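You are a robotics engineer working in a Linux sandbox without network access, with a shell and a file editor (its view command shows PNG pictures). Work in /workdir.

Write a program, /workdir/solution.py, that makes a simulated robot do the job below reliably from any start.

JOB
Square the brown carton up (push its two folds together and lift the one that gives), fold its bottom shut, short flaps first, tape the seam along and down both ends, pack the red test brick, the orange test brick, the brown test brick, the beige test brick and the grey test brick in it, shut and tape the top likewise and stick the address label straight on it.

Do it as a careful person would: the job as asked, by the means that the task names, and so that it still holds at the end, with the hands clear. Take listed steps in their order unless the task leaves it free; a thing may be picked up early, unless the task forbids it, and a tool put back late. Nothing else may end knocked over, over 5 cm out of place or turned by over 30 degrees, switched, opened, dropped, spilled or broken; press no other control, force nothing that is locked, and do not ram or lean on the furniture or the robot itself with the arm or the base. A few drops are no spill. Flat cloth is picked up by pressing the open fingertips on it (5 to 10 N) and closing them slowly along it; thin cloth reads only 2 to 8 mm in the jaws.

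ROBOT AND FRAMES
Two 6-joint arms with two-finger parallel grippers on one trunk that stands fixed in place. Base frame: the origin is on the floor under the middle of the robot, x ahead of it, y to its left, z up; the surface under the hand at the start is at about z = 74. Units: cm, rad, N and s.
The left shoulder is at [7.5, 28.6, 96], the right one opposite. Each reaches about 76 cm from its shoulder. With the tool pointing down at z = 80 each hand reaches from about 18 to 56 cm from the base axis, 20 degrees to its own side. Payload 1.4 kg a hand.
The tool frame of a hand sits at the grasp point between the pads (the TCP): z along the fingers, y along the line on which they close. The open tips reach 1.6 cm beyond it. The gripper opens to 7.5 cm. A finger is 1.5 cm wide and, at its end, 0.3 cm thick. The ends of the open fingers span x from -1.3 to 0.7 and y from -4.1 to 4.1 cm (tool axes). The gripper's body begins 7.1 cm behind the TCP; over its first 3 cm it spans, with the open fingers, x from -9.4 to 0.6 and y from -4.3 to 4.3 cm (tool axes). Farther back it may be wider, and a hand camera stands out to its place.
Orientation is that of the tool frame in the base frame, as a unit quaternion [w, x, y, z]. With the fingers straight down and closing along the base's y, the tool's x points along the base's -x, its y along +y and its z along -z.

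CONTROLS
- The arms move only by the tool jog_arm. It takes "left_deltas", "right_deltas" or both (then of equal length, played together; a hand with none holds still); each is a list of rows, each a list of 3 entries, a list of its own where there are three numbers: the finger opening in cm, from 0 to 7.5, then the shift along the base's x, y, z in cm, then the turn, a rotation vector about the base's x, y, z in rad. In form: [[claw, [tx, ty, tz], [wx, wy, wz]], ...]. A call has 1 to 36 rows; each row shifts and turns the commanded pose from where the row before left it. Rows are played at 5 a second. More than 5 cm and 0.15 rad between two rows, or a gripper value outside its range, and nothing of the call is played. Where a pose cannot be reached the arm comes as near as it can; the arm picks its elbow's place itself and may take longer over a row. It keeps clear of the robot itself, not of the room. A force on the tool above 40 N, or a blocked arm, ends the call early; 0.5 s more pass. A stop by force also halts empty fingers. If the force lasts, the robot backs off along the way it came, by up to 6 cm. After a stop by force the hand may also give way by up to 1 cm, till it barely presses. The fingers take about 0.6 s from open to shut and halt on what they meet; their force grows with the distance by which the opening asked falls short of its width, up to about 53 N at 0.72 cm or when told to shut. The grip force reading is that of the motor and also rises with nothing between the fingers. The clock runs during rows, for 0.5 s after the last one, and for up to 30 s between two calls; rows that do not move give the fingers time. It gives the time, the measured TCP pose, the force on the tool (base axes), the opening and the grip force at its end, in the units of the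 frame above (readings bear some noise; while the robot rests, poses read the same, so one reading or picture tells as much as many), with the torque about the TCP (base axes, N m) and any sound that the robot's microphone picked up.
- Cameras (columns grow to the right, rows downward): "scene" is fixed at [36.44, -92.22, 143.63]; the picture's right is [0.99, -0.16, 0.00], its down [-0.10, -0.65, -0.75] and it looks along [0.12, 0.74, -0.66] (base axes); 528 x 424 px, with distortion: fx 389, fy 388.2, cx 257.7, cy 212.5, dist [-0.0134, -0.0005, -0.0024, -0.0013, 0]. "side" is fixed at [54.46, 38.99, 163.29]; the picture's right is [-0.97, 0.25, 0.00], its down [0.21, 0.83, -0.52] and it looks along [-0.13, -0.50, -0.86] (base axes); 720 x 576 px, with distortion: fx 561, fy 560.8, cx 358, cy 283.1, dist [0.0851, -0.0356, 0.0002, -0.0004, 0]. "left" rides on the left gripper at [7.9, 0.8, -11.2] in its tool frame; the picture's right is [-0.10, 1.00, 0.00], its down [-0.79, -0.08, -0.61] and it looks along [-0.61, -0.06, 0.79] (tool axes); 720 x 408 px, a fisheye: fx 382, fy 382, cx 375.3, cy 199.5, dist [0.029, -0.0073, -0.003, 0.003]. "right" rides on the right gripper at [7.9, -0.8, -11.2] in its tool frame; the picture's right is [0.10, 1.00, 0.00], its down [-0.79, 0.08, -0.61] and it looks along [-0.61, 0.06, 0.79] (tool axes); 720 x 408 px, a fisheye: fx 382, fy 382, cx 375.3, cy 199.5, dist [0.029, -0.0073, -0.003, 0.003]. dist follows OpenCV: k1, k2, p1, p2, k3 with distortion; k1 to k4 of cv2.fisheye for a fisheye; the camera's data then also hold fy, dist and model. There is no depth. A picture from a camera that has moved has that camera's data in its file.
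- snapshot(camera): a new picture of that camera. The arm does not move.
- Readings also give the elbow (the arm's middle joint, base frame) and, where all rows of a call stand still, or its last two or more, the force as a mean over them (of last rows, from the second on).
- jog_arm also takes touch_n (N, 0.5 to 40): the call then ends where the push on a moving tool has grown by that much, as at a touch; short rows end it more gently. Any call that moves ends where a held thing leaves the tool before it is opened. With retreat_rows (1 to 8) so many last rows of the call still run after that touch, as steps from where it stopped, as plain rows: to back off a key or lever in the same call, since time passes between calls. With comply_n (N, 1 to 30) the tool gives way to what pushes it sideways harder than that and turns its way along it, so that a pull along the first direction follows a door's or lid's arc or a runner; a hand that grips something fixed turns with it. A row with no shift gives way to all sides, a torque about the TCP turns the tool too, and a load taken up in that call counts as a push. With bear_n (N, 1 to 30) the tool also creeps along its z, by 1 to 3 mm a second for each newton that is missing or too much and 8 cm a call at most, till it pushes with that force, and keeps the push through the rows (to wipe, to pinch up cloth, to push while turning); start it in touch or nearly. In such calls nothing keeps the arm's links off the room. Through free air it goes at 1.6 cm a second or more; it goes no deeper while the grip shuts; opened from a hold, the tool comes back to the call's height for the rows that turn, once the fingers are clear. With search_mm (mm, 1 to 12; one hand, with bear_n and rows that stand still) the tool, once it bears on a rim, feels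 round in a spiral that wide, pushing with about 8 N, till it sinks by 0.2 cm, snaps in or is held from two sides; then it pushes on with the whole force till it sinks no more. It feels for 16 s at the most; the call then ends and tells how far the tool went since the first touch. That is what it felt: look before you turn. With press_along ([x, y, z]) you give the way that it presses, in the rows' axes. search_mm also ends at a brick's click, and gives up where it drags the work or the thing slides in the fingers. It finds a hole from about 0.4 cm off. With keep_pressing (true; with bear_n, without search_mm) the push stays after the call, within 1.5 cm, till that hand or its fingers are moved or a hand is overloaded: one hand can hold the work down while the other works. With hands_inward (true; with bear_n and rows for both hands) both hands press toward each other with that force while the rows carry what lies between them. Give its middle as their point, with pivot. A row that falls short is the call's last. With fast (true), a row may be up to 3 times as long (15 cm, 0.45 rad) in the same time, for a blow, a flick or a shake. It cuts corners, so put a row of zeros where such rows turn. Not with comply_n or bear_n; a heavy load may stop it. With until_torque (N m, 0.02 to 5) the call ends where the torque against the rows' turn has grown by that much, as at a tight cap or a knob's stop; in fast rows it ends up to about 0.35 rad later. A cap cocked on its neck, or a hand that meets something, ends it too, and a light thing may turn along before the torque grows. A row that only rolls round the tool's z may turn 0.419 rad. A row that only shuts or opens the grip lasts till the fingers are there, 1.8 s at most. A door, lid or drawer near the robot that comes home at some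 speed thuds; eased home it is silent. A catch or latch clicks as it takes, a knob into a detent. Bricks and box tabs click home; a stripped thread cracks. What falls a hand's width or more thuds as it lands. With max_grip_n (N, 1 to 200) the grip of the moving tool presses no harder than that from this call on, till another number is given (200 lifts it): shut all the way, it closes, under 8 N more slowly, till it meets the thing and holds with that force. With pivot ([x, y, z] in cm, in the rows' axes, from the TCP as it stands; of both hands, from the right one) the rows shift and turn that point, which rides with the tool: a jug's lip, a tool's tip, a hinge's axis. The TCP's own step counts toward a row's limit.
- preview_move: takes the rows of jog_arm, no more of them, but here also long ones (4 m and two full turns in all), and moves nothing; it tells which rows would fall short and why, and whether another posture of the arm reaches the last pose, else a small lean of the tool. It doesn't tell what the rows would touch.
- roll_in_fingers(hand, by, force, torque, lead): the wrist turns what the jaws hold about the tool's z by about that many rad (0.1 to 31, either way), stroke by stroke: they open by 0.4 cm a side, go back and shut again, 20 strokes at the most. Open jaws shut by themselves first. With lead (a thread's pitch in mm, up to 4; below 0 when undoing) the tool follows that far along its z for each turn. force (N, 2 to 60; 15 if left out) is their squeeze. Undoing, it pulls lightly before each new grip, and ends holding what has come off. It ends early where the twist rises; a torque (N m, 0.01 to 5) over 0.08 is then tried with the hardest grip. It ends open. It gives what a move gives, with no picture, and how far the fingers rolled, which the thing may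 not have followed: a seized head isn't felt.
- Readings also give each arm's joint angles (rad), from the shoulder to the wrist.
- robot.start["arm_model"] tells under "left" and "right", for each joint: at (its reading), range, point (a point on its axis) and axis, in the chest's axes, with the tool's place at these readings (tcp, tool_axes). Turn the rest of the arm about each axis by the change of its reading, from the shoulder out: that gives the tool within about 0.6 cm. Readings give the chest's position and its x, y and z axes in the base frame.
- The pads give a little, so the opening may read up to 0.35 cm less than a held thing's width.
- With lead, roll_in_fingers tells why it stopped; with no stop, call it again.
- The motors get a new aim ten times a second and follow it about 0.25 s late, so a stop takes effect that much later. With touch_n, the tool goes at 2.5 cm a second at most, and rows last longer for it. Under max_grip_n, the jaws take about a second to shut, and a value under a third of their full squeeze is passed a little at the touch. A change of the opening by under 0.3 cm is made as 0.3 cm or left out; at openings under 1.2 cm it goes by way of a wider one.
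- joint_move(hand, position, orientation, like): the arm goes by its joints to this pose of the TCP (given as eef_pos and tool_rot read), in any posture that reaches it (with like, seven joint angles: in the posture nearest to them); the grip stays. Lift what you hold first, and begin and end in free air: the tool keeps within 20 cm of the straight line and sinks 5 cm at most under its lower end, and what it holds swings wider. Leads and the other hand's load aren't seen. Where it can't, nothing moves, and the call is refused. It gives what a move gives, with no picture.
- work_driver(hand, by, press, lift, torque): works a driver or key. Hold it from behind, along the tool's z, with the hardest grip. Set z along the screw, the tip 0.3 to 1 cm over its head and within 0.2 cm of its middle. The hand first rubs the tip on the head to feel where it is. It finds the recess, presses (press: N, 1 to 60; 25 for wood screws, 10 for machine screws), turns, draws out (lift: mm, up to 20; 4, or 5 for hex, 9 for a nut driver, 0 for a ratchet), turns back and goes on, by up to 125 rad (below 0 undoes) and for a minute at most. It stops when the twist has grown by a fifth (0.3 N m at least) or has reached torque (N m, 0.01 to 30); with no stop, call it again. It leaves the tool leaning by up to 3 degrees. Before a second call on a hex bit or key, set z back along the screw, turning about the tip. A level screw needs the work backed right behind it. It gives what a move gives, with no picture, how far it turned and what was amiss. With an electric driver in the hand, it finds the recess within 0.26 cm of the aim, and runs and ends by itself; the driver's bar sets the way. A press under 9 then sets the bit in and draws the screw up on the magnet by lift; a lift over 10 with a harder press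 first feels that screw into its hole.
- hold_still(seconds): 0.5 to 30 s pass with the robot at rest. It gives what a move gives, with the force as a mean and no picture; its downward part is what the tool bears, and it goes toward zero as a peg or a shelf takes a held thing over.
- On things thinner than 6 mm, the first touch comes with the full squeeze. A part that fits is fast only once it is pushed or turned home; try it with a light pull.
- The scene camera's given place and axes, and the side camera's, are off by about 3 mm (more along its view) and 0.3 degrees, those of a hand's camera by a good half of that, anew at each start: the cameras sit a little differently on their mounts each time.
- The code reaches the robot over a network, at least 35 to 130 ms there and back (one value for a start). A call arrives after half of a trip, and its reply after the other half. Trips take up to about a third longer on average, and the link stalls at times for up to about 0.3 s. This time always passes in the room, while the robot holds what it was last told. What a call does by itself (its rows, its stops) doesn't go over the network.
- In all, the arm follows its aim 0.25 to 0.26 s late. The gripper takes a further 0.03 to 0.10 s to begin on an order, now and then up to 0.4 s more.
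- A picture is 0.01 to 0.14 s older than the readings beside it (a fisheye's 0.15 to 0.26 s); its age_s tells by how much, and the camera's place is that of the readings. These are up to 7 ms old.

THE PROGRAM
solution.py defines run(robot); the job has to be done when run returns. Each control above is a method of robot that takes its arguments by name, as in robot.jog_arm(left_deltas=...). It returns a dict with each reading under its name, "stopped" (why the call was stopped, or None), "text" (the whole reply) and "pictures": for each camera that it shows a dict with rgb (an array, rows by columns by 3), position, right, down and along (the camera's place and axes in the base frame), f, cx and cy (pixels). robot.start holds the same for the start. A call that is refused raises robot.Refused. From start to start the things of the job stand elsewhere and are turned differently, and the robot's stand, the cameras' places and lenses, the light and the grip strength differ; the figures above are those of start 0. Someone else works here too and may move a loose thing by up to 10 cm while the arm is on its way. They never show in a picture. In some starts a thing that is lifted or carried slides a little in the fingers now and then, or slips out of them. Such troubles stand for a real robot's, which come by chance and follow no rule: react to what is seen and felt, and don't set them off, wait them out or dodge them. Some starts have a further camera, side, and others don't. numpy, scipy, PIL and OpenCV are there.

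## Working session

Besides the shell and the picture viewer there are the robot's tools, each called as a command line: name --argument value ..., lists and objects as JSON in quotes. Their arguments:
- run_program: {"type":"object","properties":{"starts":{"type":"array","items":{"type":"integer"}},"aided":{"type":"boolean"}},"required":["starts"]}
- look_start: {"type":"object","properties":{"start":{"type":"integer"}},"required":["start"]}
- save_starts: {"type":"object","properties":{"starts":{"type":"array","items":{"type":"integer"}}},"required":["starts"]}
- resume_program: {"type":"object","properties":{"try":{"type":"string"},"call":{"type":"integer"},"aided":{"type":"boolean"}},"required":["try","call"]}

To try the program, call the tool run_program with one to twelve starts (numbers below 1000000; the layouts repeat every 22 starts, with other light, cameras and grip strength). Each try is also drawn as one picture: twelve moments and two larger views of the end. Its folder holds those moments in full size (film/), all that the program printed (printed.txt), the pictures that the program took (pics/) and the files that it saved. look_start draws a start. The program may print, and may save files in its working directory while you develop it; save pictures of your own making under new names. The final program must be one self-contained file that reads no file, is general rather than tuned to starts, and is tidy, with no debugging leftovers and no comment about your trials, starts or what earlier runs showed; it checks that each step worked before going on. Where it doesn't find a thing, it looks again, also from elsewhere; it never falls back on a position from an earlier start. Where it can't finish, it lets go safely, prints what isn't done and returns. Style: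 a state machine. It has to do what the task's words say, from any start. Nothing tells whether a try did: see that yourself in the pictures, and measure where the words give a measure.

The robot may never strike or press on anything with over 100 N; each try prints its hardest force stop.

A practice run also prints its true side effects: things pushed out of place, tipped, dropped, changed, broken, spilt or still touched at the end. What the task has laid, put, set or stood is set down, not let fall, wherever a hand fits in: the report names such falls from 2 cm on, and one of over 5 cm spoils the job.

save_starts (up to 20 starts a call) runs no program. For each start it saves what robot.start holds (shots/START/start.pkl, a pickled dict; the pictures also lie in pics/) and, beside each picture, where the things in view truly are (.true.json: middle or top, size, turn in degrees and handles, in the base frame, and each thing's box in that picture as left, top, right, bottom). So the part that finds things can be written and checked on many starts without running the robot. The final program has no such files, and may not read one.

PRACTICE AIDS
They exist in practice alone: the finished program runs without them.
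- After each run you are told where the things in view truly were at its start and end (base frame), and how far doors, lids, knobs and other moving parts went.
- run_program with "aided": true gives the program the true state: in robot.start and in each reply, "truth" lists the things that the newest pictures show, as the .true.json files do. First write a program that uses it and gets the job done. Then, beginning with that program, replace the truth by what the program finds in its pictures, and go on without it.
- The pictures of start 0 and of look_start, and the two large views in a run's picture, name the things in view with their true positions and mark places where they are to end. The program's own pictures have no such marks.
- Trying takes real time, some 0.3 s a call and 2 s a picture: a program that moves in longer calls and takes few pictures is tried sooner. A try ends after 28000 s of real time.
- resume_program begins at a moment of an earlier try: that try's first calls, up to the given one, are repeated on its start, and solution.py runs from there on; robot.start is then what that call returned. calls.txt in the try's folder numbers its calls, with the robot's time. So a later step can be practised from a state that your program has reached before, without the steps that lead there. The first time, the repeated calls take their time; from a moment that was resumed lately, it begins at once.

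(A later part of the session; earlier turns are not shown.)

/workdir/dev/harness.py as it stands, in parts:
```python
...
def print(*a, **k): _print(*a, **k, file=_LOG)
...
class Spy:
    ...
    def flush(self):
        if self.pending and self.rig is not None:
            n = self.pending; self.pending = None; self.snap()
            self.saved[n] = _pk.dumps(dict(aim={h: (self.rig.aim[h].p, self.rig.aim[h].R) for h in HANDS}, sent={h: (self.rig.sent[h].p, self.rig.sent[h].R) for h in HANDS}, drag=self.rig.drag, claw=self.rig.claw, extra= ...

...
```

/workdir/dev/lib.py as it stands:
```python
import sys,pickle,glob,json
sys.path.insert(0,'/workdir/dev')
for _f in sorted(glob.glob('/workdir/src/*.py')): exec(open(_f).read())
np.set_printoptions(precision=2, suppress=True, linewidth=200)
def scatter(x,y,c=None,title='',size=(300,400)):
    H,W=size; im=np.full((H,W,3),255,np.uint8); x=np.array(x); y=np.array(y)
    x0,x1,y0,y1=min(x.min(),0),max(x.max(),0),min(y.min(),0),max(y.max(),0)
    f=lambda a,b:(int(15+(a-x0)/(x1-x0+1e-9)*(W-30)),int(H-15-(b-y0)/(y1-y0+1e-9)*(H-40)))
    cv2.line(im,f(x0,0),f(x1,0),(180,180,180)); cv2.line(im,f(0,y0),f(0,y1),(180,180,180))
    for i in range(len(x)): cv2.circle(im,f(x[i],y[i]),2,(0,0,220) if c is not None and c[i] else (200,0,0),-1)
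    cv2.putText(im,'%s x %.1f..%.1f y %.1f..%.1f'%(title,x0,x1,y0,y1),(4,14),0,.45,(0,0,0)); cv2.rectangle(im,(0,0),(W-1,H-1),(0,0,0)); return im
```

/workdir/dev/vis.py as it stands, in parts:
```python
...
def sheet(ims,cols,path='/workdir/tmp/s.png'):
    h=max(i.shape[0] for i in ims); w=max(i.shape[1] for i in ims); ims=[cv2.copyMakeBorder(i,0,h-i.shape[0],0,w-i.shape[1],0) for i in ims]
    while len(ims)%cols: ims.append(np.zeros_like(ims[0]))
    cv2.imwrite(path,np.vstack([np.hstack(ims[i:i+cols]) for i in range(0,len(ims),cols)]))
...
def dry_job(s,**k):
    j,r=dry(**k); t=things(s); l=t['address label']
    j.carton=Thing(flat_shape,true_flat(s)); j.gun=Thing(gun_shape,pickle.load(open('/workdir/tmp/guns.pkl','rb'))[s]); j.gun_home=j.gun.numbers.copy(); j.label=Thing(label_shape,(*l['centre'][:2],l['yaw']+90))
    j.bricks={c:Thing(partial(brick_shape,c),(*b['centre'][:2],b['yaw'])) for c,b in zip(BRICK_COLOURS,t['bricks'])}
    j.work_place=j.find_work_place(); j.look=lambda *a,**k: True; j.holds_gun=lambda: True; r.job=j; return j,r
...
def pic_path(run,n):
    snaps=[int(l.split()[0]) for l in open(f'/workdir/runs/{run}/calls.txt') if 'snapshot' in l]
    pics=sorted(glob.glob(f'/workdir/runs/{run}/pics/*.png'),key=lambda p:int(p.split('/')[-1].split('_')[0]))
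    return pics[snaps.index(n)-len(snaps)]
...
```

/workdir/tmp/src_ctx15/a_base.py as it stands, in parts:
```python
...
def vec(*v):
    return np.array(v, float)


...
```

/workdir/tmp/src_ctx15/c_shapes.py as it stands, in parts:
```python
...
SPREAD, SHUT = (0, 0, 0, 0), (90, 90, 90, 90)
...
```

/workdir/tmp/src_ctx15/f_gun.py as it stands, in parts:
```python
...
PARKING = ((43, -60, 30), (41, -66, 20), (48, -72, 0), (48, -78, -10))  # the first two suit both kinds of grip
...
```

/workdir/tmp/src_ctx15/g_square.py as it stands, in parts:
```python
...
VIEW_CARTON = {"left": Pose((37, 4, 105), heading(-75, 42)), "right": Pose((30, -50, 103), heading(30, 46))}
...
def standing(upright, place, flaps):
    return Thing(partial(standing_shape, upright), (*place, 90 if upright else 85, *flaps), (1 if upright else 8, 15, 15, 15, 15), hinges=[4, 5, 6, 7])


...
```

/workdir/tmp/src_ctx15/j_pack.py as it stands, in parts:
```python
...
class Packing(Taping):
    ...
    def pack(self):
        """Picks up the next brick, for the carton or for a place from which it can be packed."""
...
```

```bash
cd /workdir && cat dev/harness.py dev/common.py; cat dev/dry.py; cat dev/layouts.py
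```

```text
# ---------------------------------------------------------------- dev harness
import pickle as _pk, os as _os, glob as _glob, time as _time, sys as _sys
np.set_printoptions(precision=2, suppress=True, linewidth=200)
_LOG = open('log.txt', 'w', buffering=1)
_print = print
def print(*a, **k): _print(*a, **k, file=_LOG)
_STD = ('time:', 'left_', 'right_', 'chest ', 'right joints', 'left joints', 'taken')


class Spy:
    def __init__(self, robot):
        self._r = robot; self.start = robot.start; self.Refused = robot.Refused; self.n = 0; self.truth = robot.start.get('truth'); self.verbose = True; self.hist = []; self.rig = None; self.extra = {}

    def __getattr__(self, name):
        f = getattr(self._r, name)

        def call(**kw):
            self.flush()
            r = f(**kw)
            self.n += 1
            if r.get('truth') is not None: self.truth = r['truth']
            self.pending = self.n
            if name not in ('snapshot', 'preview_move'):
                notes = [l for l in r['text'].split('\n') if l.strip() and not l.startswith(_STD)]
                if self.verbose or notes or r['stopped']:
                    hs = [h for h in HANDS if h + '_deltas' in kw or kw.get('hand') == h] or HANDS
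                    print('#%d t%.0f %s' % (self.n, r['time'], name[:3]), ' | '.join('%s p%s F%s w%.2f' % (h[0], np.round(r[h + '_eef_pos'], 1), np.round(r.get(h + '_mean force', r[h + '_wrist_force']), 0), r[h + '_grip_width']) for h in hs), ' // '.join(notes).replace('the force on the tool changed by as much as was asked','TOUCH').replace("; the commanded pose now lies on the row's line, as far along as the tool got",' (aim on line)')[:400])
            elif name == 'preview_move':
                print('#%d preview' % self.n, r['text'][:500])
            return r
        return call

    pending = None
    snap = staticmethod(lambda: None)

    def flush(self):
        if self.pending and self.rig is not None:
            n = self.pending; self.pending = None; self.snap()
            self.saved[n] = _pk.dumps(dict(aim={h: (self.rig.aim[h].p, self.rig.aim[h].R) for h in HANDS}, sent={h: (self.rig.sent[h].p, self.rig.sent[h].R) for h in HANDS}, drag=self.rig.drag, claw=self.rig.claw, extra=self.extra, last={k: v for k, v in self.rig.last.items() if k not in ('pictures', 'truth', 'arm_model')}))

    def dump(self):
        self.flush()
        _pk.dump((self.model, self.saved), open('ckpt.pkl', 'wb'))


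def boot(robot):
    spy = Spy(robot); spy.saved = {}
    global RESUME
    if isinstance(RESUME, list):
        def miss(r):
            last = _pk.loads(_pk.load(open('/workdir/runs/%s/ckpt.pkl' % r[0], 'rb'))[1][r[1]])['last']
            return sum(np.abs(np.array(last[k]) - robot.start[k]).sum() for k in ('left_eef_pos', 'right_eef_pos', 'time'))
        RESUME = min(RESUME, key=miss) if robot.start['time'] > 0 else None
    spy.which = RESUME
    if RESUME:
        spy.model, saved = _pk.load(open('/workdir/runs/%s/ckpt.pkl' % RESUME[0], 'rb'))
        spy.n = RESUME[1]; spy.saved = {k: v for k, v in saved.items() if k <= spy.n}
        st = _pk.loads(saved[spy.n]); spy.extra = st['extra']
        rig = Rig(spy); rig.aim = {h: Pose(*st['aim'][h]) for h in HANDS}; rig.claw = st['claw']; rig.sent = {h: Pose(*st.get('sent', st['aim'])[h]) for h in HANDS}; rig.drag = st.get('drag', rig.drag)
        if 'left_eef_pos' not in rig.last: rig.last = st['last']
    else:
        spy.model = {k: robot.start[k] for k in ('arm_model', 'chest position')}
        rig = Rig(spy)
    spy.rig = rig
    return spy, rig


def T(spy, name):
    th = spy.truth['things'] if isinstance(spy.truth, dict) else spy.truth
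    return [t for t in th if t['name'] == name]


def report(spy, tag='', cams=()):
    seen = {}
    for c in cams:
        spy.snapshot(camera=c)
        for t in (spy.truth['things'] if isinstance(spy.truth, dict) else spy.truth or []): seen[t['name']] = t
    if not cams:
        for t in (spy.truth['things'] if isinstance(spy.truth, dict) else spy.truth or []): seen[t['name']] = t
    out = []
    for n, t in sorted(seen.items()):
        if 'now' in t and abs(t['now']) > 2.5 and n.split()[2:] not in (['back', 'wall'], ['right', 'wall']): out.append('%s %.0f' % (''.join(w[0] if w != 'back' else 'k' for w in n.split()[2:]), t['now']))
    for n in ('brown carton', 'red tape gun'):
        if n in seen: t = seen[n]; out.append('%s %s yaw %s tilt %s' % (n[-6:], t['centre'], t.get('yaw'), t.get('tilt')))
    print('   TRUE', tag, '; '.join(out))
    return seen


def run(robot):
    spy, rig = boot(robot)
    try:
        experiment(spy, rig)
    except Exception:
        import traceback; print('CRASH', '\n'.join(l[:200] for l in traceback.format_exc().split('\n') if not l.strip().startswith(('~', '^'))))
    finally:
        spy.dump()


_T0 = _time.time()


def go(spy, rig, state='survey', until=(), fails=4):
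    job = make_job(spy, rig); spy.stop.update(states=until, fails=fails); print('== END', job.work(state), '#%d' % spy.n); return job


def freeze(o):
    if isinstance(o, Pose): return ('@pose', o.p.copy(), o.R.copy())
    if isinstance(o, Thing): return ('@thing', freeze({k: (v.copy() if isinstance(v, np.ndarray) else v) for k, v in o.__dict__.items()}))
    if isinstance(o, partial): return ('@partial', freeze(o.func), freeze(list(o.args)))
    if callable(o): return ('@f', o.__name__)
    if isinstance(o, Counter): return Counter(o)
    if isinstance(o, dict): return {k: freeze(v) for k, v in o.items()}
    if isinstance(o, list): return [freeze(v) for v in o]
    if isinstance(o, tuple): return ('@tuple', [freeze(v) for v in o])
    if isinstance(o, Prism): return ('@prism', dict(o.__dict__))
    if isinstance(o, Block): return ('@block', freeze(o.pose), o.half * 2)
    return o


def thaw(o):
    if isinstance(o, tuple) and o and isinstance(o[0], str):
        if o[0] == '@pose': return Pose(o[1], o[2])
        if o[0] == '@thing': t = Thing.__new__(Thing); t.__dict__.update(thaw(o[1])); return t
        if o[0] == '@partial': return partial(thaw(o[1]), *thaw(o[2]))
        if o[0] == '@tuple': return tuple(thaw(v) for v in o[1])
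        if o[0] == '@block': return Block(thaw(o[1]), o[2])
        if o[0] == '@prism': p = Prism.__new__(Prism); p.__dict__.update(o[1]); return p
        if o[0] == '@f': return globals()[o[1]]
    if isinstance(o, Counter): return o
    if isinstance(o, dict): return {k: thaw(v) for k, v in o.items()}
    if isinstance(o, list): return [thaw(v) for v in o]
    return o


def make_job(spy, rig):
    spy.verbose = False
    if not hasattr(rig, 'heard'): rig.heard = Counter()
    job = Job.__new__(Job); job.robot, job.rig = spy, rig; job.eyes = eyes = Eyes.__new__(Eyes); eyes.robot, eyes.rig = spy, rig
    if 'job' in spy.extra:
        job.__dict__.update(packed={}, holding=False, seams=0); job.__dict__.update(thaw(spy.extra['job'])); job.__dict__.setdefault('work_place', job.label and job.find_work_place()); eyes.fixed, eyes.errors, eyes.tints = spy.extra['eyes']
        for h in HANDS: ARMS[h].calibrate(spy.extra['arms'][h])
    else:
        Job.__init__(job, spy); job.rig = job.eyes.rig = rig; eyes = job.eyes; eyes.fixed = ['scene']; eyes.errors.pop('side', None); spy.extra['arms'] = {h: np.zeros(9) for h in HANDS}
    cal = rig.calibrate
    def calibrate(h, e): spy.extra['arms'][h] = np.array(e); cal(h, e); print('   cal', h, np.round(e, 1))
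    rig.calibrate = calibrate
    def snap(): spy.extra['job'] = freeze({k: v for k, v in job.__dict__.items() if k not in ('robot', 'rig', 'eyes', 'note', 'look')}); spy.extra['eyes'] = (eyes.fixed, eyes.errors, eyes.tints)
    spy.snap = snap
    job_stop = spy.stop = {'states': (), 'fails': 4}
    def note(tag, cams=(), quiet=False, plain=False, state=None, roller=False):
        if state: return state in spy.stop['states'] or sum(job.failures.values()) - spy.fails0 >= spy.stop['fails']
        if plain: return print(tag, 'from #%d' % spy.n, 'real %.0f' % (_time.time() - _T0))
        if roller: return true_roller(spy, job, tag, cams)
        if not quiet: report(spy, '#%d %s' % (spy.n, tag), cams)
    job.note = note; spy.fails0 = sum(job.failures.values())
    develop = eyes.develop
    def dev(name, pic):
        shot = develop(name, pic); shot.n = spy.n; return shot
    eyes.develop = dev
    refind = eyes.refind
    def ref(thing, shots, *a, **k):
        b = thing.numbers.copy(); ok = refind(thing, shots, *a, **k)
        print('   look', [(s.n, s.name) for s in shots], getattr(thing.shape, 'args', None) or thing.shape.__name__, ok, '%d/%d' % (thing.matched, thing.seen), thing.numbers.round(1), 'moved', (thing.numbers - b).round(1)[:3]); return ok
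    eyes.refind = ref
    return job


def steps(spy, job, *names):
    for n in names:
        for job.tries in range(3):
            print('== %s from #%d t%.0f' % (n, spy.n, job.rig.last['time']))
            try:
                getattr(job, n)(); break
            except Setback as e:
                print('   SETBACK', e, e.state)
                if e.state or job.tries == 2: return False
    print('== done #%d' % spy.n); return True


def show(spy, name):
    for t in T(spy, name): print('   ', {k: v for k, v in t.items() if k not in ('box',)})


def true_box(spy, job):
    t = T(spy, 'brown carton')
    if not t: return job.box
    t = t[0]; out = unit(vec(*(job.box.p[:2] - t['centre'][:2]), 0)); yaw = t['yaw'] + 90
    if turn(Z, yaw)[:, 0] @ out < 0: yaw += 180
    own = yaw + wrap(yaw_of(job.box) - yaw + 90, 180) * 0 + (0 if abs(wrap(yaw - yaw_of(job.box))) < 90 else 180)
    return level(vec(*t['centre'][:2], job.box.p[2]) + 8.675 * turn(Z, yaw)[:, 0], own)


def true_roller(spy, job, tag, cams):
    F = job.box.R.T @ job.rig.force('right'); n = spy.n
    for c in cams: spy.snapshot(camera=c)
    G = job.rig.pose('right') * job.gun_grip.inv(); g = T(spy, 'red tape gun'); txt = ''
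    box = true_box(spy, job); d = job.box.inv() * box
    if g and 'handles' in g[0]:
        c, h = vec(*g[0]['centre']), vec(*g[0]['handles'][0]); a, b = unit(G.R @ (vec(-13.97, 4.87, 0) - vec(-23.4, 3.3, 0))), unit(c - h)
        R = from_rotvec(np.cross(a, b)) @ G.R; t = box.inv() * Pose(c - R @ vec(-13.97, 4.87, 0), R)
        txt = 'true %s h %.0f axis %s' % (t.p.round(1), math.degrees(math.atan2(-t.R[2, 0], -t.R[1, 0])), t.R[1:, 2].round(2))
    print('   #%d' % n, tag, txt, 'F', F.round(), 'box', d.p[:2].round(1), '%.0f' % yaw_of(d), 'left', box.inv()(job.rig.pose('left')(TIP)).round(1))
exec(open('/workdir/dev/lib.py').read())
def bdist(a,b): return (np.linalg.norm(a[:,None,:3]-b[None,:,:3],axis=2)-a[:,None,3]-b[None,:,3]).min()
class Dry(Rig):
    """Plays paths on paper: least joint margin and hand-hand gap per note."""
    def __init__(self,left=None,right=None):
        self.aim={'left':left or Pose((40,22,102),heading(-60,30)),'right':right or Pose((33,-48,103),heading(0,45))}; self.claw={h:0 for h in HANDS}; self.reset(); self.heard=Counter(); self.last={'text':'','stopped':None}; self.rows=0
    def reset(self): self.m={h:99 for h in HANDS}; self.gap=99; self.room=99
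    job=None
    def pose(self,h): return self.aim[h]
    def width(self,h): return self.claw[h]
    def wait(self,s): self.rows+=5*s
    def settle(self,**k): pass
    def play(self,paths):
        n=max(len(p) for p in paths.values()); paths=self.even({h:list(p)+[p[-1]]*(n-len(p)) for h,p in paths.items()}); n=max(len(p) for p in paths.values()); self.rows+=n+3
        for i in range(n):
            for h,p in paths.items(): self.aim[h],self.claw[h]=p[i]; self.m[h]=min(self.m[h],ARMS[h].margin(p[i][0]))
            if i%2==0 or i==n-1:
                b=[arm_balls(h,self.aim[h],self.claw[h]) for h in HANDS]; self.gap=min(self.gap,bdist(*b))
                if self.job: self.room=min(self.room,clearance(np.vstack(b),self.job.obstacles()+ROOM[1:]))
        return True
    def note(self,tag,cams=(),quiet=False,plain=False,state=None,roller=False):
        if quiet or state: return
        self.out.append('%s %d/%d/%.0f'%(tag[:80 if tag[:3] in ('tra','way','pas','pac','lab') else 7],self.m['left'],self.m['right'],self.gap)+(' ROOM%.0f'%self.room if self.room<2 else '')); self.reset()
    out=[]
def dry(**k):
    r=Dry(**k); r.out=[]; j=Job.__new__(Job); j.rig=r; j.note=r.note; j.loads={h:[] for h in HANDS}; j.gun_grip=None; j.upright=False; j.packed={}; j.holding=False; j.seams=0; j.tries=0; j.visits=Counter(); j.failures=Counter(); return j,r
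exec(open('/workdir/dev/lib.py').read())
from cam import *
def things(s):
    out={}; br={}
    for f in glob.glob(f'/workdir/shots/{s}/pics/*.true.json'):
        for t in json.load(open(f))['things']:
            if t['name']=='test brick': br[tuple(t['centre'])]=t
            else: out[t['name']]=t
    out['bricks']=list(br.values()); return out
def rect(c,yaw,l,w):
    R=turn(Z,yaw)[:2,:2]; return np.array(c[:2])+np.array([[l,w],[l,-w],[-l,-w],[-l,w]])/2@R.T
def flat(s):
    """centre of the flat carton's footprint, u"""
    t=things(s)
    if 'brown carton' in t: c=t['brown carton']; u=-(turn(Z,c['yaw'])@X); return vec(*c['centre'][:2],74)-8.5*u,u
    k=vec(*t['brown carton back wall']['centre']); l=vec(*t['brown carton left wall']['centre']); u=unit((l-k)*[1,1,0]); return vec(*k[:2],74)+8.5*u,u
```

```bash
cd /workdir && cat > tmp/t70.py <<'EOF'
exec(open('/workdir/dev/vis.py').read())
fs=[pic_path('074_start234',417),pic_path('074_start234',439)]
snaps=[l.split()[:3] for l in open('/workdir/runs/074_start234/calls.txt') if 'snapshot' in l]
print([s for s in open('/workdir/runs/074_start234/calls.txt')][423:436])
ims=[cv2.imread(f) for f in fs]+[cv2.imread(pic_path('074_start234',n)) for n in (427,428)]
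sheet(ims,2)
EOF
python3 tmp/t70.py
```

```text
['424 991.8 s jog_arm\n', '425 998.5 s jog_arm\n', '426 999.6 s hold_still\n', '427 999.7 s snapshot\n', '428 999.8 s snapshot\n', '429 1000.0 s snapshot\n', '430 1003.8 s jog_arm\n', '431 1010.5 s jog_arm\n', '432 1011.6 s hold_still\n', '433 1011.7 s snapshot\n', '434 1011.8 s snapshot\n', '435 1012.0 s snapshot\n', '436 1016.7 s jog_arm\n']
```

View /workdir/tmp/s.png

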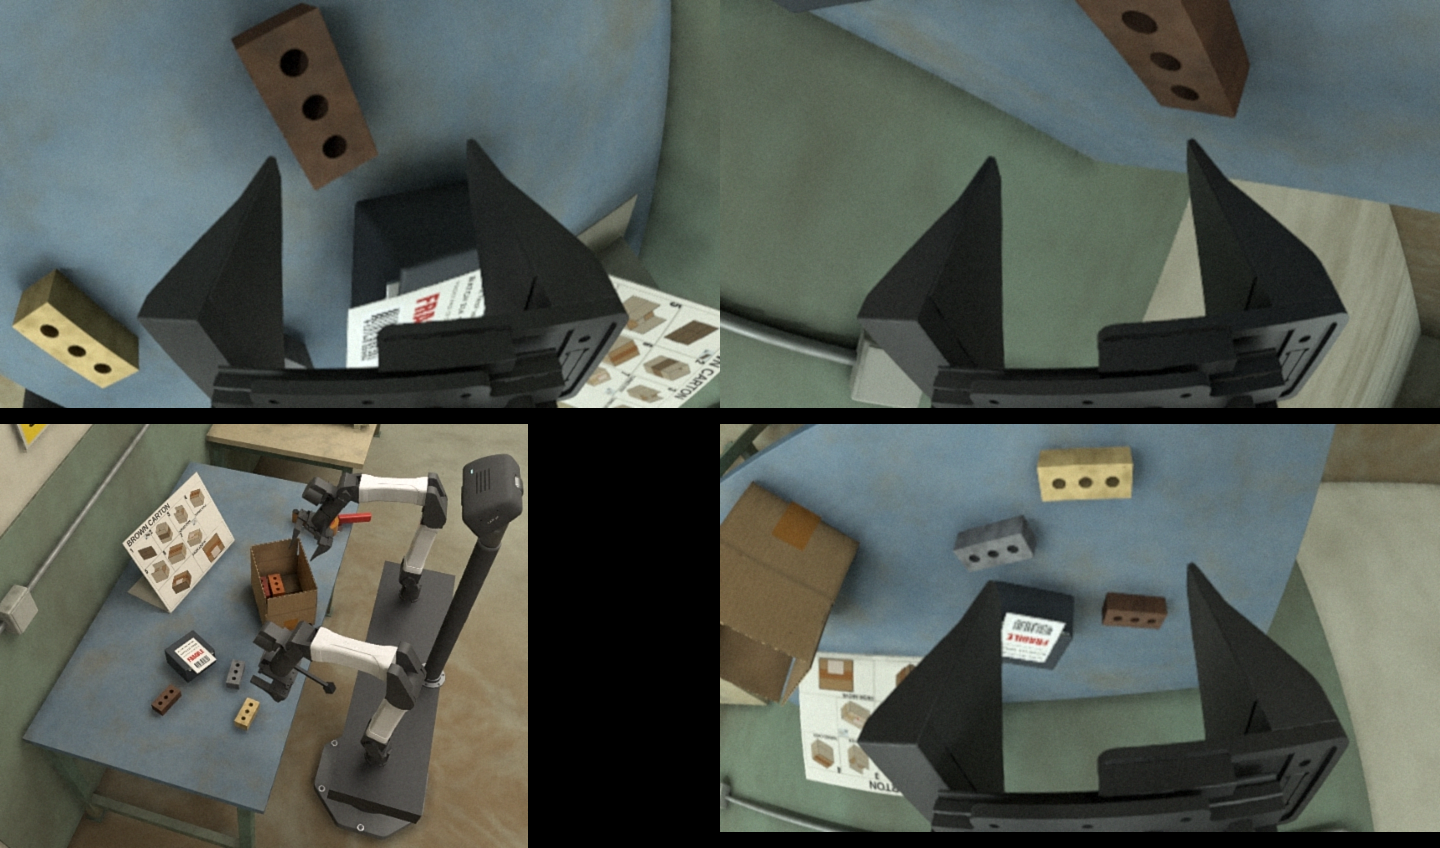

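```bash
cd /workdir && cat > tmp/t71.py <<'EOF'
exec(open('/workdir/dev/vis.py').read())
class E:
    def shoot(s,*a): return [0]
    def fit(s,*a,**k): pass
    def refind(s,*a,**k): return True
for s in map(int,sys.argv[1:]):
    j,r=dry_job(s,**VIEW_CARTON); j.upright=True; j.gun.numbers=vec(*PARKING[1]); j.carton=standing(True,j.work_place,SPREAD); j.eyes=E(); r.width=lambda h:4.1
    t=time.time(); pos={c:b.numbers.round(0) for c,b in j.bricks.items()}
    for k in range(14):
        n=j.pack()
        if n=='short_flaps': break
        getattr(j,n)()
    print(s,'cpu %.0f'%(time.time()-t),'feeder',j.label.numbers.round())
    for o in r.out:
        if o[:3] in ('pas',): print('    ',pos[o.split()[1]],o)
    sys.stdout.flush()
EOF
(python3 tmp/t71.py 0 1 2 3 4 5 6 7 8 9 10 > tmp/o1.txt 2>&1 &) ; python3 tmp/t71.py 11 12 13 14 15 16 17 18 19 20 21 > tmp/o2.txt 2>&1; sleep 5; cat tmp/o1.txt tmp/o2.txt | cut -c1-130; grep -n "^BRICK\|^FEEDER\|^LENGTH\|^WALL\|^LONG\|^SHORT" src/*.py
```

```text
0 cpu 12 feeder [59. -6. -1.]
     [ 46.  21. 151.] pass brown left (1, 0, 0, 0, 0) 1.00 to [ 41.   0. 140.] 1.00 99/9/50
     [  36.   12. -100.] pass beige left (1, 0, 0, 0, 0) 1.00 to [ 41.   0. 140.] 1.00 99/9/50
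     [ 46.   7. -55.] pass grey left (-1, 0, 0, 0, 0) 1.00 to [ 41.   0. 320.] 1.00 99/9/53
1 cpu 13 feeder [64. 18.  0.]
     [ 60.  33. 168.] pass orange left (1, -30, 0, 0, 0) 0.80 to [ 41.   0. 160.] 1.00 99/9/50
     [ 44.  38. 119.] pass brown left (1, 0, 0, 0, 0) 1.00 to [ 41.   0. 140.] 1.00 99/9/50
     [41. 29.  2.] pass beige left (-1, 0, 0, 0, 0) 1.00 to [ 41.   0. 340.] 1.00 99/9/50
     [  52.   10. -156.] pass grey left (1, -15, 0, 0, 0) 0.90 to [ 41.   0. 160.] 1.00 99/9/53
2 cpu 11 feeder [61.  6. 19.]
     [  39.   29. -157.] pass orange left (1, 0, 0, 0, 0) 1.00 to [ 41.   0. 200.] 1.00 99/9/50
     [ 42.  20. -12.] pass beige left (-1, -15, 0, 0, 0) 0.90 to [ 41.   0. 340.] 1.00 99/9/53
     [  49.   13. -180.] pass grey left (1, -15, 0, 0, 0) 0.90 to [ 41.   0. 160.] 1.00 99/9/50
3 cpu 14 feeder [ 67.   6. -22.]
     [46. 22.  0.] pass beige left (-1, 0, 0, 0, 0) 1.00 to [41.  0.  0.] 1.00 99/9/50
     [ 56.  15. -96.] pass grey left (1, 15, 0, 0, 0) 0.90 to [ 41.   0. 240.] 1.00 99/9/50
4 cpu 10 feeder [58. 13.  0.]
     [ 41.  33. -29.] pass red left (-1, 0, 0, 0, 0) 1.00 to [ 41.   0. 340.] 1.00 99/9/40
     [ 57.  25. 179.] pass orange left (1, -15, 0, 0, 0) 0.80 to [ 41.   0. 180.] 1.00 99/9/50
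     [36. 24.  2.] pass beige left (-1, 0, 0, 0, 0) 1.00 to [ 41.   0. 340.] 1.00 99/9/50
     [38. 16. 20.] pass grey left (-1, 0, 0, 0, 0) 1.00 to [ 41.   0. 340.] 1.00 99/9/53
5 cpu 10 feeder [64. -2.  0.]
     [ 62.  12. 161.] pass orange left (1, -30, 0, 0, 0) 0.80 to [ 41.   0. 160.] 1.00 99/9/53
     [ 50.  13. 167.] pass beige left (1, -15, 0, 0, 0) 0.90 to [ 41.   0. 160.] 1.00 99/9/54
     [ 55.  -6. -97.] pass grey right (1, 0, 0, 0, 16) 0.61 to [ 41.   0. 280.] 1.00 99/9/53
6 cpu 12 feeder [69. -0. 39.]
     [ 53.  -2. -77.] pass brown right (-1, 0, 0, 0, -8) 0.82 to [ 41.   0. 300.] 1.00 99/9/50
     [ 43.  22. 148.] pass beige left (1, 0, 0, 0, 0) 1.00 to [ 41.   0. 140.] 1.00 99/9/50
     [60. 19. 35.] pass grey left (-1, -30, 0, 0, 0) 0.80 to [ 41.   0. 340.] 1.00 99/9/53
7 cpu 13 feeder [ 62.  12. -18.]
     [ 46.  29. 140.] pass orange left (1, 0, 0, 0, 0) 1.00 to [ 41.   0. 140.] 1.00 99/9/50
     [ 34.  21. -51.] pass beige left (-1, 0, 0, 0, 0) 1.00 to [ 41.   0. 320.] 1.00 99/9/50
     [ 61.  29. -28.] pass grey left (-1, -30, 0, 0, 0) 0.80 to [ 41.   0. 340.] 1.00 99/9/53
8 cpu 14 feeder [58. 13.  0.]
     [ 41.  32. 179.] pass orange left (1, 0, 0, 0, 0) 1.00 to [ 41.  -3. 180.] 1.00 99/9/50
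     [ 47.  10. -96.] pass brown left (1, 0, 0, 0, 0) 1.00 to [ 41.  -3. 220.] 1.00 99/9/50
     [ 52.  31. -74.] pass grey left (1, 0, 0, 0, 0) 1.00 to [ 41.   0. 160.] 1.00 99/9/53
9 cpu 14 feeder [58. 13.  0.]
     [ 49.   6. -71.] pass brown left (-1, 0, 0, 0, -8) 0.82 to [ 41.   0. 320.] 1.00 99/9/53
     [ 35.  32. -88.] pass beige left (1, 0, 0, 0, 0) 1.00 to [ 41.   0. 240.] 1.00 99/9/50
     [51. 27. 99.] pass grey left (-1, 0, 0, 0, 0) 1.00 to [ 41.   0. 340.] 1.00 99/9/50
10 cpu 18 feeder [64. 13.  0.]
     [64. 25.  8.] pass orange left (-1, -30, 0, 0, 8) 0.62 to [ 38.   0. 300.] 1.00 99/9/50
     [  48.   23. -103.] pass brown left (1, 0, 0, 0, 0) 1.00 to [ 38.   3. 100.] 0.94 99/9/50
     [  40.   33. -164.] pass grey left (1, 0, 0, 0, 0) 1.00 to [ 41.   0. 160.] 1.00 99/9/50
11 cpu 16 feeder [ 71.   6. -25.]
     [ 46.  19. 178.] pass orange left (1, 0, 0, 0, 0) 1.00 to [ 41.   0. 180.] 1.00 99/9/50
     [ 56.   9. 150.] pass brown left (1, -30, 0, 0, 0) 0.80 to [ 41.   0. 140.] 1.00 99/9/50
     [50. 30. 28.] pass beige left (-1, 0, 0, 0, 0) 1.00 to [ 41.   0. 340.] 1.00 99/9/50
     [69. 20. 49.] pass grey left (-1, -45, 0, 0, 16) 0.34 to [ 41.   0. 340.] 1.00 99/9/53
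12 cpu 15 feeder [55.  2.  7.]
     [  32.   25. -158.] pass beige left (1, 0, 0, 0, 0) 1.00 to [ 41.   0. 200.] 1.00 99/9/50
     [ 54.  17. -42.] pass grey left (-1, -15, 0, 0, 0) 0.90 to [ 41.   0. 320.] 1.00 99/9/50
13 cpu 11 feeder [ 68.   4. -10.]
     [ 46.  13. -11.] pass orange left (-1, 0, 0, 0, 0) 1.00 to [ 41.   0. 340.] 1.00 99/9/53
     [51. 32. 78.] pass beige left (1, 0, 0, 0, 0) 1.00 to [41.  0. 40.] 1.00 99/9/50
     [ 67.  24. 167.] pass grey left (1, -45, 0, 0, 0) 0.70 to [ 41.   0. 160.] 1.00 99/9/50
14 cpu 13 feeder [ 66.  11. -30.]
     [47. 39. 72.] pass red left (-1, 0, 0, 0, 0) 1.00 to [41. -3.  0.] 1.00 99/9/40
     [68. 26. 84.] pass brown left (1, 0, 0, 0, -24) 0.47 to [41.  0. 40.] 1.00 99/9/50
     [46. 23. 82.] pass beige left (1, 0, 0, 0, 0) 1.00 to [ 41.   0. 140.] 1.00 99/9/50
     [ 53.  10. -85.] pass grey left (1, 15, 0, 0, 0) 0.90 to [ 38.  -3. 240.] 1.00 99/9/53
15 cpu 9 feeder [55.  8.  6.]
     [35. 31.  2.] pass beige left (-1, 0, 0, 0, 0) 1.00 to [41.  0.  0.] 1.00 99/9/53
     [  48.   23. -174.] pass grey left (1, 0, 0, 0, 0) 1.00 to [ 41.   0. 180.] 1.00 99/9/50
16 cpu 10 feeder [ 54.   1. -21.]
     [ 37.  28. -15.] pass red left (-1, 0, 0, 0, 0) 1.00 to [41. -3.  0.] 1.00 99/9/40
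     [  48.   17. -171.] pass grey left (1, 0, 0, 0, 0) 1.00 to [ 41.   0. 240.] 1.00 99/9/53
17 cpu 14 feeder [66. 13.  6.]
     [61. 32. 88.] pass red left (1, 0, 0, 0, -8) 0.82 to [41.  0. 40.] 1.00 99/9/40
     [ 49.   8. -82.] pass brown left (-1, 0, 0, 0, 0) 1.00 to [ 41.   0. 320.] 1.00 99/9/50
     [45. 32. 88.] pass beige left (1, 0, 0, 0, 0) 1.00 to [ 41.   0. 140.] 1.00 99/9/50
     [54. 20. 26.] pass grey left (-1, -15, 0, 0, 0) 0.90 to [ 41.   0. 340.] 1.00 99/9/53
18 cpu 18 feeder [63. 17. -8.]
     [ 46.  15. 154.] pass orange left (1, 0, 0, 0, 0) 1.00 to [ 41.   0. 160.] 1.00 99/9/53
     [ 62.   5. 173.] pass brown left (1, -30, 2.2, 0, -8) 0.39 to [ 41.   0. 180.] 1.00 99/9/50
     [ 41.  26. -47.] pass beige left (-1, 0, 0, 0, 0) 1.00 to [ 41.   0. 320.] 1.00 99/9/50
     [ 58.  32. 131.] pass grey left (1, -15, 0, 0, 0) 0.90 to [ 41.   0. 140.] 1.00 99/9/50
19 cpu 15 feeder [67. -1. 10.]
     [51.  8. 32.] pass orange left (-1, -15, 0, 0, 0) 0.90 to [41.  0. 40.] 1.00 99/9/50
     [ 43.  24. -92.] pass beige left (1, 0, 0, 0, 0) 1.00 to [ 41.   0. 160.] 1.00 99/9/50
     [  56.   22. -159.] pass grey left (1, -15, 0, 0, 0) 0.90 to [ 41.   0. 160.] 1.00 99/9/53
20 cpu 12 feeder [62. 21. 13.]
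     [ 50.  15. 173.] pass red left (1, -15, 0, 0, 0) 0.90 to [ 41.   0. 180.] 1.00 99/9/40
     [44. 22.  9.] pass orange left (-1, 0, 0, 0, 0) 1.00 to [41.  0.  0.] 1.00 99/9/50
     [44. 41. 49.] pass brown left (-1, 0, 0, 0, 0) 1.00 to [41.  0. 40.] 1.00 99/9/50
     [ 36.  31. -21.] pass beige left (-1, 0, 0, 0, 0) 1.00 to [ 41.   0. 340.] 1.00 99/9/50
21 cpu 17 feeder [ 56.  26. -20.]
     [ 35.  24. -75.] pass orange left (1, 0, 0, 0, 0) 1.00 to [ 41.   0. 240.] 1.00 99/9/50
     [ 47.  14. -88.] pass brown left (-1, 0, 0, 0, 0) 1.00 to [ 41.   0. 320.] 1.00 99/9/50
     [ 34.  34. 139.] pass beige left (1, 0, 0, 0, 0) 1.00 to [ 41.   0. 140.] 1.00 99/9/50
     [ 50.  40. -85.] pass grey left (1, 0, 0, 0, 0) 1.00 to [ 41.   0. 160.] 1.00 99/9/53
src/c_shapes.py:79:LENGTH, WIDTH, WALL, FLAP, BOARD = 24.7, 17.7, 10.1, 8.6, 0.35
src/c_shapes.py:80:SHORT, LONG = 12.2, 8.7  # from the middle to the hinges of the short and the long flaps
src/c_shapes.py:82:WALLS = (slab(SKIN, (-12.2, 12.2), (-WALL, 0), "card", 1.0), slab(SKIN, (-8.7, 8.7), (0.3 - WALL, -0.3), "card", 1.0))
src/c_shapes.py:105:BRICK = vec(9.0, 4.2, 3.2)
src/c_shapes.py:106:BRICK_COLOURS = ("red", "orange", "brown", "beige", "grey")
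src/c_shapes.py:107:BRICK_BODIES = {c: slab(*np.outer(BRICK, (-0.5, 0.5)), c, 0.6) for c in BRICK_COLOURS}
src/c_shapes.py:108:BRICK_HOLES = [disc(x, 0, 0.7, (1.58, 1.62), "hole", 10) for x in (-2.6, 0, 2.6)]
```

```bash
cd /workdir && cat src/g_square.py
```

```text
SEAM = 28  # the carton's turn at the work place, at which both hands reach all along its seam
VIEW_CARTON = {"left": Pose((37, 4, 105), heading(-75, 42)), "right": Pose((30, -50, 103), heading(30, 46))}
FOLD_LIMIT = 135


def standing(upright, place, flaps):
    return Thing(partial(standing_shape, upright), (*place, 90 if upright else 85, *flaps), (1 if upright else 8, 15, 15, 15, 15), hinges=[4, 5, 6, 7])


def at_left_fold(place, gap=0.0, height=0.0, push=0.0, down=0.0, tilt=27):
    """The command that sets the closed left fingertips on the table by the flat carton's left fold."""
    R = turn(X, -tilt) @ turn(Y, -15) @ frame(-Z, -X)
    return ARMS["left"].lean(place * tip(R, (-1, 12.3 + gap, height)), place.R @ vec(0, -push, -down))


def at_right_fold(place, claw, angle, push=0.0, down=0.0, gap=0.0, rise=0.0):
    """The command that holds the right fold at an angle: against the closed fingers, or between the open ones."""
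    R = turn(X, 14 if claw else -3) @ turn(Y, -32) @ frame(-Z, -X)
    point = vec(-1, -12.2 - gap - (0 if claw else 0.4), rise - np.interp(angle, (2, 10, 30), (0.3, 0.6, 1.5))) + 17 * (turn(X, -angle) @ -Y)
    return ARMS["right"].lean(place * tip(R, point + claw / 2 * R[:, 1]), place.R @ vec(0, push, -down), place(point))


class Squaring(Gun):
    """From the flat carton to one that stands square and bottom up at the work place."""

    def squaring_room(self, numbers):
        """Above 0 where the carton can be squared up, and 1 or more where there is room and reach to spare."""
        place = on_table(numbers)
        folded = body_points(tube_shape((*numbers[:3], FOLD_LIMIT)))
        hand = arm_balls("left", at_left_fold(place, gap=1.5), 0)
        room = clearance(np.vstack([folded, hand]), self.obstacles())
        reach = min(ARMS["left"].margin(at_left_fold(place, 1, push=15, down=10)),
                    ARMS["right"].margin(*(at_right_fold(place, *state) for state in ((0, 10, 21), (OPEN, 30, 0, 0, 1), (OPEN, 80, 0, 0, 2, 6)))))
        return min((room - 1.5) / 2.5, (reach - 3) / 14, (place((0, 12, 0))[0] - 35.5) / 2.5)

    def squaring_place(self):
        """The nearest good place for squaring the carton up, at the turn that it has."""
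        x, y, yaw = self.carton.numbers[:3]
        if self.squaring_room((x, y, yaw)) > 0.3:
            return vec(x, y, yaw)
        return max((vec(a, b, yaw) for a in range(38, 52, 2) for b in range(-38, -12, 2)),
                   key=lambda p: min(self.squaring_room(p), 1) - 0.01 * math.hypot(p[0] - x, p[1] - y) - 0.025 * max(46 - p[0], 0))

    def find_work_place(self):
        """Where the carton stands while it is folded, taped and packed."""
        for y in range(-26, -38, -1):
            if clearance(body_points(carton(level((44.5, y, TABLE + WALL), SEAM), SPREAD, SHUT)), self.obstacles()) > 4.5:
                break
        return vec(44.5, y, SEAM)

    def clear_gun(self):
        """Moves the gun out of the way of the carton and the hands."""
        room = Block(on_table(self.squaring_place()) * Pose(-11 * Y), (29, 46, 40))
        lying = Block(on_table(self.carton.numbers) * Pose(-8.5 * Y), (28, 43, 40))
        self.move_gun(next((p for p in PARKING if clearance(body_points(gun_shape(p)), [room, lying]) > 0.5), PARKING[-1]))

    def slide_carton(self):
        """Slides the flat carton under the open fingertips of the right hand to where it can be squared up."""
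        rig, arm, goal = self.rig, ARMS["right"], self.squaring_place()
        if np.allclose(goal, self.carton.numbers[:3]):
            return
        self.carton = Thing(flat_shape, self.carton.numbers[:3])
        tool = tip(heading(0, 62), (0, -8.5, 1.0))
        if not self.approach("right", self.carton, lambda: on_table(self.carton.numbers, 9) * tool, OPEN):
            raise Setback("the carton was not where it had been", "seek_carton")
        start, end = on_table(self.carton.numbers), on_table(goal) * Pose(-1.3 * X)
        routes = [[start, start.shifted(start.R @ vec(back, -right, 0)), end] for back, right in ((0, 0.5), (0, 3), (0, 7), (-4, 3))]

        def room(route):
            steps = [a.towards(b, t) for a, b in zip(route, route[1:]) for t in (0.4, 0.7, 1)]
            points = np.vstack([body_points(flat_shape((*s.p[:2], yaw_of(s)))) for s in steps])
            return min(clearance(points, self.obstacles() + blocks_of(self.gun.parts())), 1.5)

        route = max(routes, key=room)
        self.note("route %.1f to %s" % (room(route), goal))
        rig.move(right=[(start * tool).shifted(2 * Z), arm.lean(start * tool, -7 * Z)], speed=1.2, rest=2)
        rig.move(right=[arm.lean(b * tool, 4 * unit(b.p - a.p) - 7 * Z) for a, b in zip(route, route[1:])], speed=1.2, rest=3)
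        rig.move(right=[rig.pose("right").shifted(-0.5 * Z), (end * tool).shifted(12 * Z)], speed=2, rest=2)
        self.carton.numbers[:3] = goal
        if not self.look(self.carton, "right", "scene"):
            raise Setback("the carton was not seen after sliding it", "seek_carton")
        if self.squaring_room(self.carton.numbers) < min(0, self.squaring_room(goal)) - 0.2 - 0.3 * self.tries:
            raise Setback("the carton did not slide to its place")

    def face_folds(self):
        """Takes the open hands over the two folds of the lying carton and finds it afresh. Gives the angle between its walls."""
        self.carton = tube = Thing(tube_shape, np.r_[self.carton.numbers, 2][:4], (20,), hinges=[3])
        for _ in range(3):
            place, opened = on_table(tube.numbers), tube.numbers[3]
            ready = {"left": at_left_fold(place, 3 + opened / 20, 9), "right": at_right_fold(place, OPEN, opened + 6, gap=1, rise=7)}
            for hand in HANDS:
                self.travel(hand, ready[hand], OPEN)
            self.rig.settle(**ready)
            if not self.look(tube, *HANDS, count=60):
                break
            if place.gap(on_table(tube.numbers))[0] < 2 and abs(tube.numbers[3] - opened) < 15:
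                return tube.numbers[3]
        raise Setback("the carton was not where it had been", "seek_carton")

    def set_left_at_fold(self):
        place = on_table(self.carton.numbers)
        self.rig.move(left=[at_left_fold(place, 1.2, 4), at_left_fold(place, 0.9, 1.5)], claws={"left": 0}, speed=1.2)
        self.rig.move(left=at_left_fold(place, 0.8, down=3), speed=0.4)

    def press_folds(self, claw, *steps, speed=0.8):
        """Each step is the right fold's angle and the forces, inward and downward, on it. Gives the gap between the hands."""
        rig, place, tilt = self.rig, on_table(self.carton.numbers), (27, 22, 32)[self.tries % 3]
        if not rig.move(left=[at_left_fold(place, 0.8, 0, 0.72 * push, 6 + push / 5, tilt) for _, push, _ in steps],
                        right=[at_right_fold(place * Pose(1.1 * Y), claw, *step) for step in steps], speed=speed, rest=2):
            raise Setback("the hands were stopped at the folds")
        self.note("th %d" % steps[-1][0])
        return (rig.pose("left")(TIP) - rig.pose("right")(TIP)) @ place.R[:, 1]

    def open_carton(self):
        """Pushes the two folds together and lifts the right one, which gives, so far that it does not lie flat again."""
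        rig, opened = self.rig, self.face_folds()
        if opened > 16:
            return
        if self.squaring_room(self.carton.numbers) < -0.9 and self.visits["slide_carton"] < 4:
            raise Setback("the carton has been moved", "slide_carton")
        place = on_table(self.carton.numbers)
        self.set_left_at_fold()
        rig.move(right=[at_right_fold(place, 0, opened, gap=1.5, rise=rise) for rise in (4, 1.3)], claws={"right": 0}, speed=1.2)
        rig.move(right=at_right_fold(place, 0, opened, gap=1.2), speed=0.4)
        flat = self.press_folds(0, (opened, 0, 0), (opened, 6, 0), speed=0.6)
        force = 23 if opened < 6 else 12
        self.press_folds(0, (opened + 7, 6, 0), (opened + 8, 9, 0))
        closer = flat - self.press_folds(0, (opened + 10, force, 0), (opened + 13, force, 0), (opened + 16, force - 3, 0), (34, 10, 0), (42, 6, 0), speed=1.5)
        self.note("closer %.1f" % closer)
        if not 2.5 < closer < 7:
            self.press_folds(0, (opened, 5, 0), (opened, 0, 0))
            raise Setback("the carton did not open")
        self.press_folds(0, (52, 5, 0), (64, 4, 0), (77, 4, 1), speed=1.2)
        self.press_folds(0, (70, 0, 0), (50, 0, 0), (35, 0, 0), speed=1.8)
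        rig.move(right=[at_right_fold(place, 0, 30, gap=2.5), at_right_fold(place, 0, 30, gap=2, rise=6)], left=at_left_fold(place, 1.5, 1), speed=2)
        self.carton.numbers[3] = 22

    def square(self):
        """Hooks the right fold and takes it far past square, from where the tube springs back to square."""
        rig, opened = self.rig, self.face_folds()
        if opened < 10:
            raise Setback("the carton lies flat", "open_carton")
        place = on_table(self.carton.numbers)
        self.set_left_at_fold()
        rig.move(right=at_right_fold(place, OPEN, opened, gap=1), speed=1.5)
        steps = ((opened, 2, 0), (35, 3, 0), (45, 5, 0), (60, 5, 0), (70, 5, 2), (80, 4, 6), (90, 4, 10))
        self.press_folds(OPEN, *(step for step in steps if step[0] >= min(opened, 90)))
        place = place * Pose(1.1 * Y)
        rig.move(left=[at_left_fold(place, 2, 3, tilt=35), at_left_fold(place, 4, 7, tilt=35), at_left_fold(place, 13, 13)])
        rig.move(left=VIEW_CARTON["left"].shifted(10 * Y - 6 * Z), claws={"left": OPEN})
        rig.move(right=[at_right_fold(place, OPEN, a, 2, down) for a, down in ((105, 10), (120, 9), (FOLD_LIMIT, 8))], speed=1, rest=4)
        self.note("over")
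        rig.move(right=[at_right_fold(place, OPEN, a, rise=rise) for a, rise in ((128, 1), (112, 2), (98, 2.5), (90, 7))], speed=1.5, rest=4)
        self.carton.numbers[3] = 85
        if not self.look(self.carton, "left", "scene", count=60):
            raise Setback("the carton was not seen after squaring it", "seek_carton")
        self.note("rest %s" % self.carton.numbers)
        if self.carton.numbers[3] < 74:
            raise Setback("the carton does not stay square")

    def tip_up(self, depth, bend):
        """Pinches the upper flap of the lying carton and stands the carton on its far end at the work place.

        depth is how far that end lies from the middle of the walls; the flap ends bent in by bend degrees."""
        rig, landing = self.rig, on_table(self.work_place) * Pose((2 - WIDTH / 2, 0, 0))

        def path(side, skew, along, dip):
            shear = -8.5 * math.cos(math.radians(self.carton.numbers[3]))
            start, poses = on_table(self.carton.numbers) * Pose((depth, shear, 0)), []
            for part, angle, bent, lift in ((0, 0, -dip, 0), (0.1, 20, -dip / 2, 2), (0.6, 40, -8, 2.5), (1, 55, -7, 2),
                                            (1, 68, 0.1 * bend, 0.3), (1, 80, 0.6 * bend, -0.6), (1, 90, bend, -0.7)):
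                walls = start.towards(landing, part).shifted(lift * Z) * Pose(R=turn(Y, angle)) * Pose((-depth, 0, WIDTH / 2))
                flap = walls * Pose((-WALL / 2, 0, LONG), turn(Y, -bent))
                poses.append(flap * Pose((-6.4, along + shear, 0), turn(Z, skew) @ frame(X, side * Y)))
            level_with_flap = poses[0].shifted((TABLE + WIDTH + 0.2 - poses[0].p[2]) * Z)
            return [level_with_flap * Pose(-5 * Z), level_with_flap, *poses]

        def merit(way):
            side, skew, along, dip = way
            poses = path(*way)
            margin = ARMS["right"].margin(*poses)
            margin = ease("right", *poses[:4]) if margin > 5 else margin
            return min(margin, 11) - abs(skew) / 12 - abs(along) / 3 - dip / 6

        way = max(((side, side * skew, side * along, dip) for side in (1, -1) for skew in (12, 0, -15, -30) for along in (-2, 1.5, 5) for dip in (15, 22, 29)), key=merit)
        self.note("way %d %d %d %d" % way + " %.0f" % ease("right", *path(*way)))
        if not self.approach("right", self.carton, lambda: path(*way)[0].shifted(4 * Z), OPEN, cameras=("left", "scene")):
            raise Setback("the carton was not where it had been", "seek_carton")
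        ahead, inside, grip, *swing = path(*way)
        rig.move(right=[ahead, inside], speed=1.5)
        rig.move(right=grip.shifted(-0.3 * Z), speed=1, claws={"right": 0}, rest=3)
        self.note("pinched %.2f" % rig.width("right"))
        if rig.width("right") < 0.12:
            rig.move(right=ahead, claws={"right": OPEN})
            raise Setback("the flap is not in the fingers")
        rig.move(right=swing, speed=1.2, spin=4, rest=2)
        self.note("stood")
        rig.move(right=rig.pose("right"), speed=0.7)
        rig.grip("right", 5)
        rig.move(right=(swing[-1] * Pose(-5 * Z)).turned(turn(landing.R[:, 1], -15)).shifted(2 * Z), speed=2)

    def stand_up(self):
        self.work_place = self.find_work_place()
        self.tip_up(WALL / 2 + FLAP, 16)
        self.carton = standing(False, self.work_place, SPREAD)
        self.inspect()

    def inspect(self):
        """Finds the standing carton's place and its flaps' angles. Gives the pictures."""
        for hand in reversed(HANDS):
            self.travel(hand, VIEW_CARTON[hand], OPEN)
        self.rig.wait(0.5)
        shots = self.eyes.shoot(*self.eyes.errors)
        if not self.eyes.refind(self.carton, shots, 100):
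            raise Setback("the carton does not stand at the work place", "seek_carton")
        self.note("inspected")
        return shots
```

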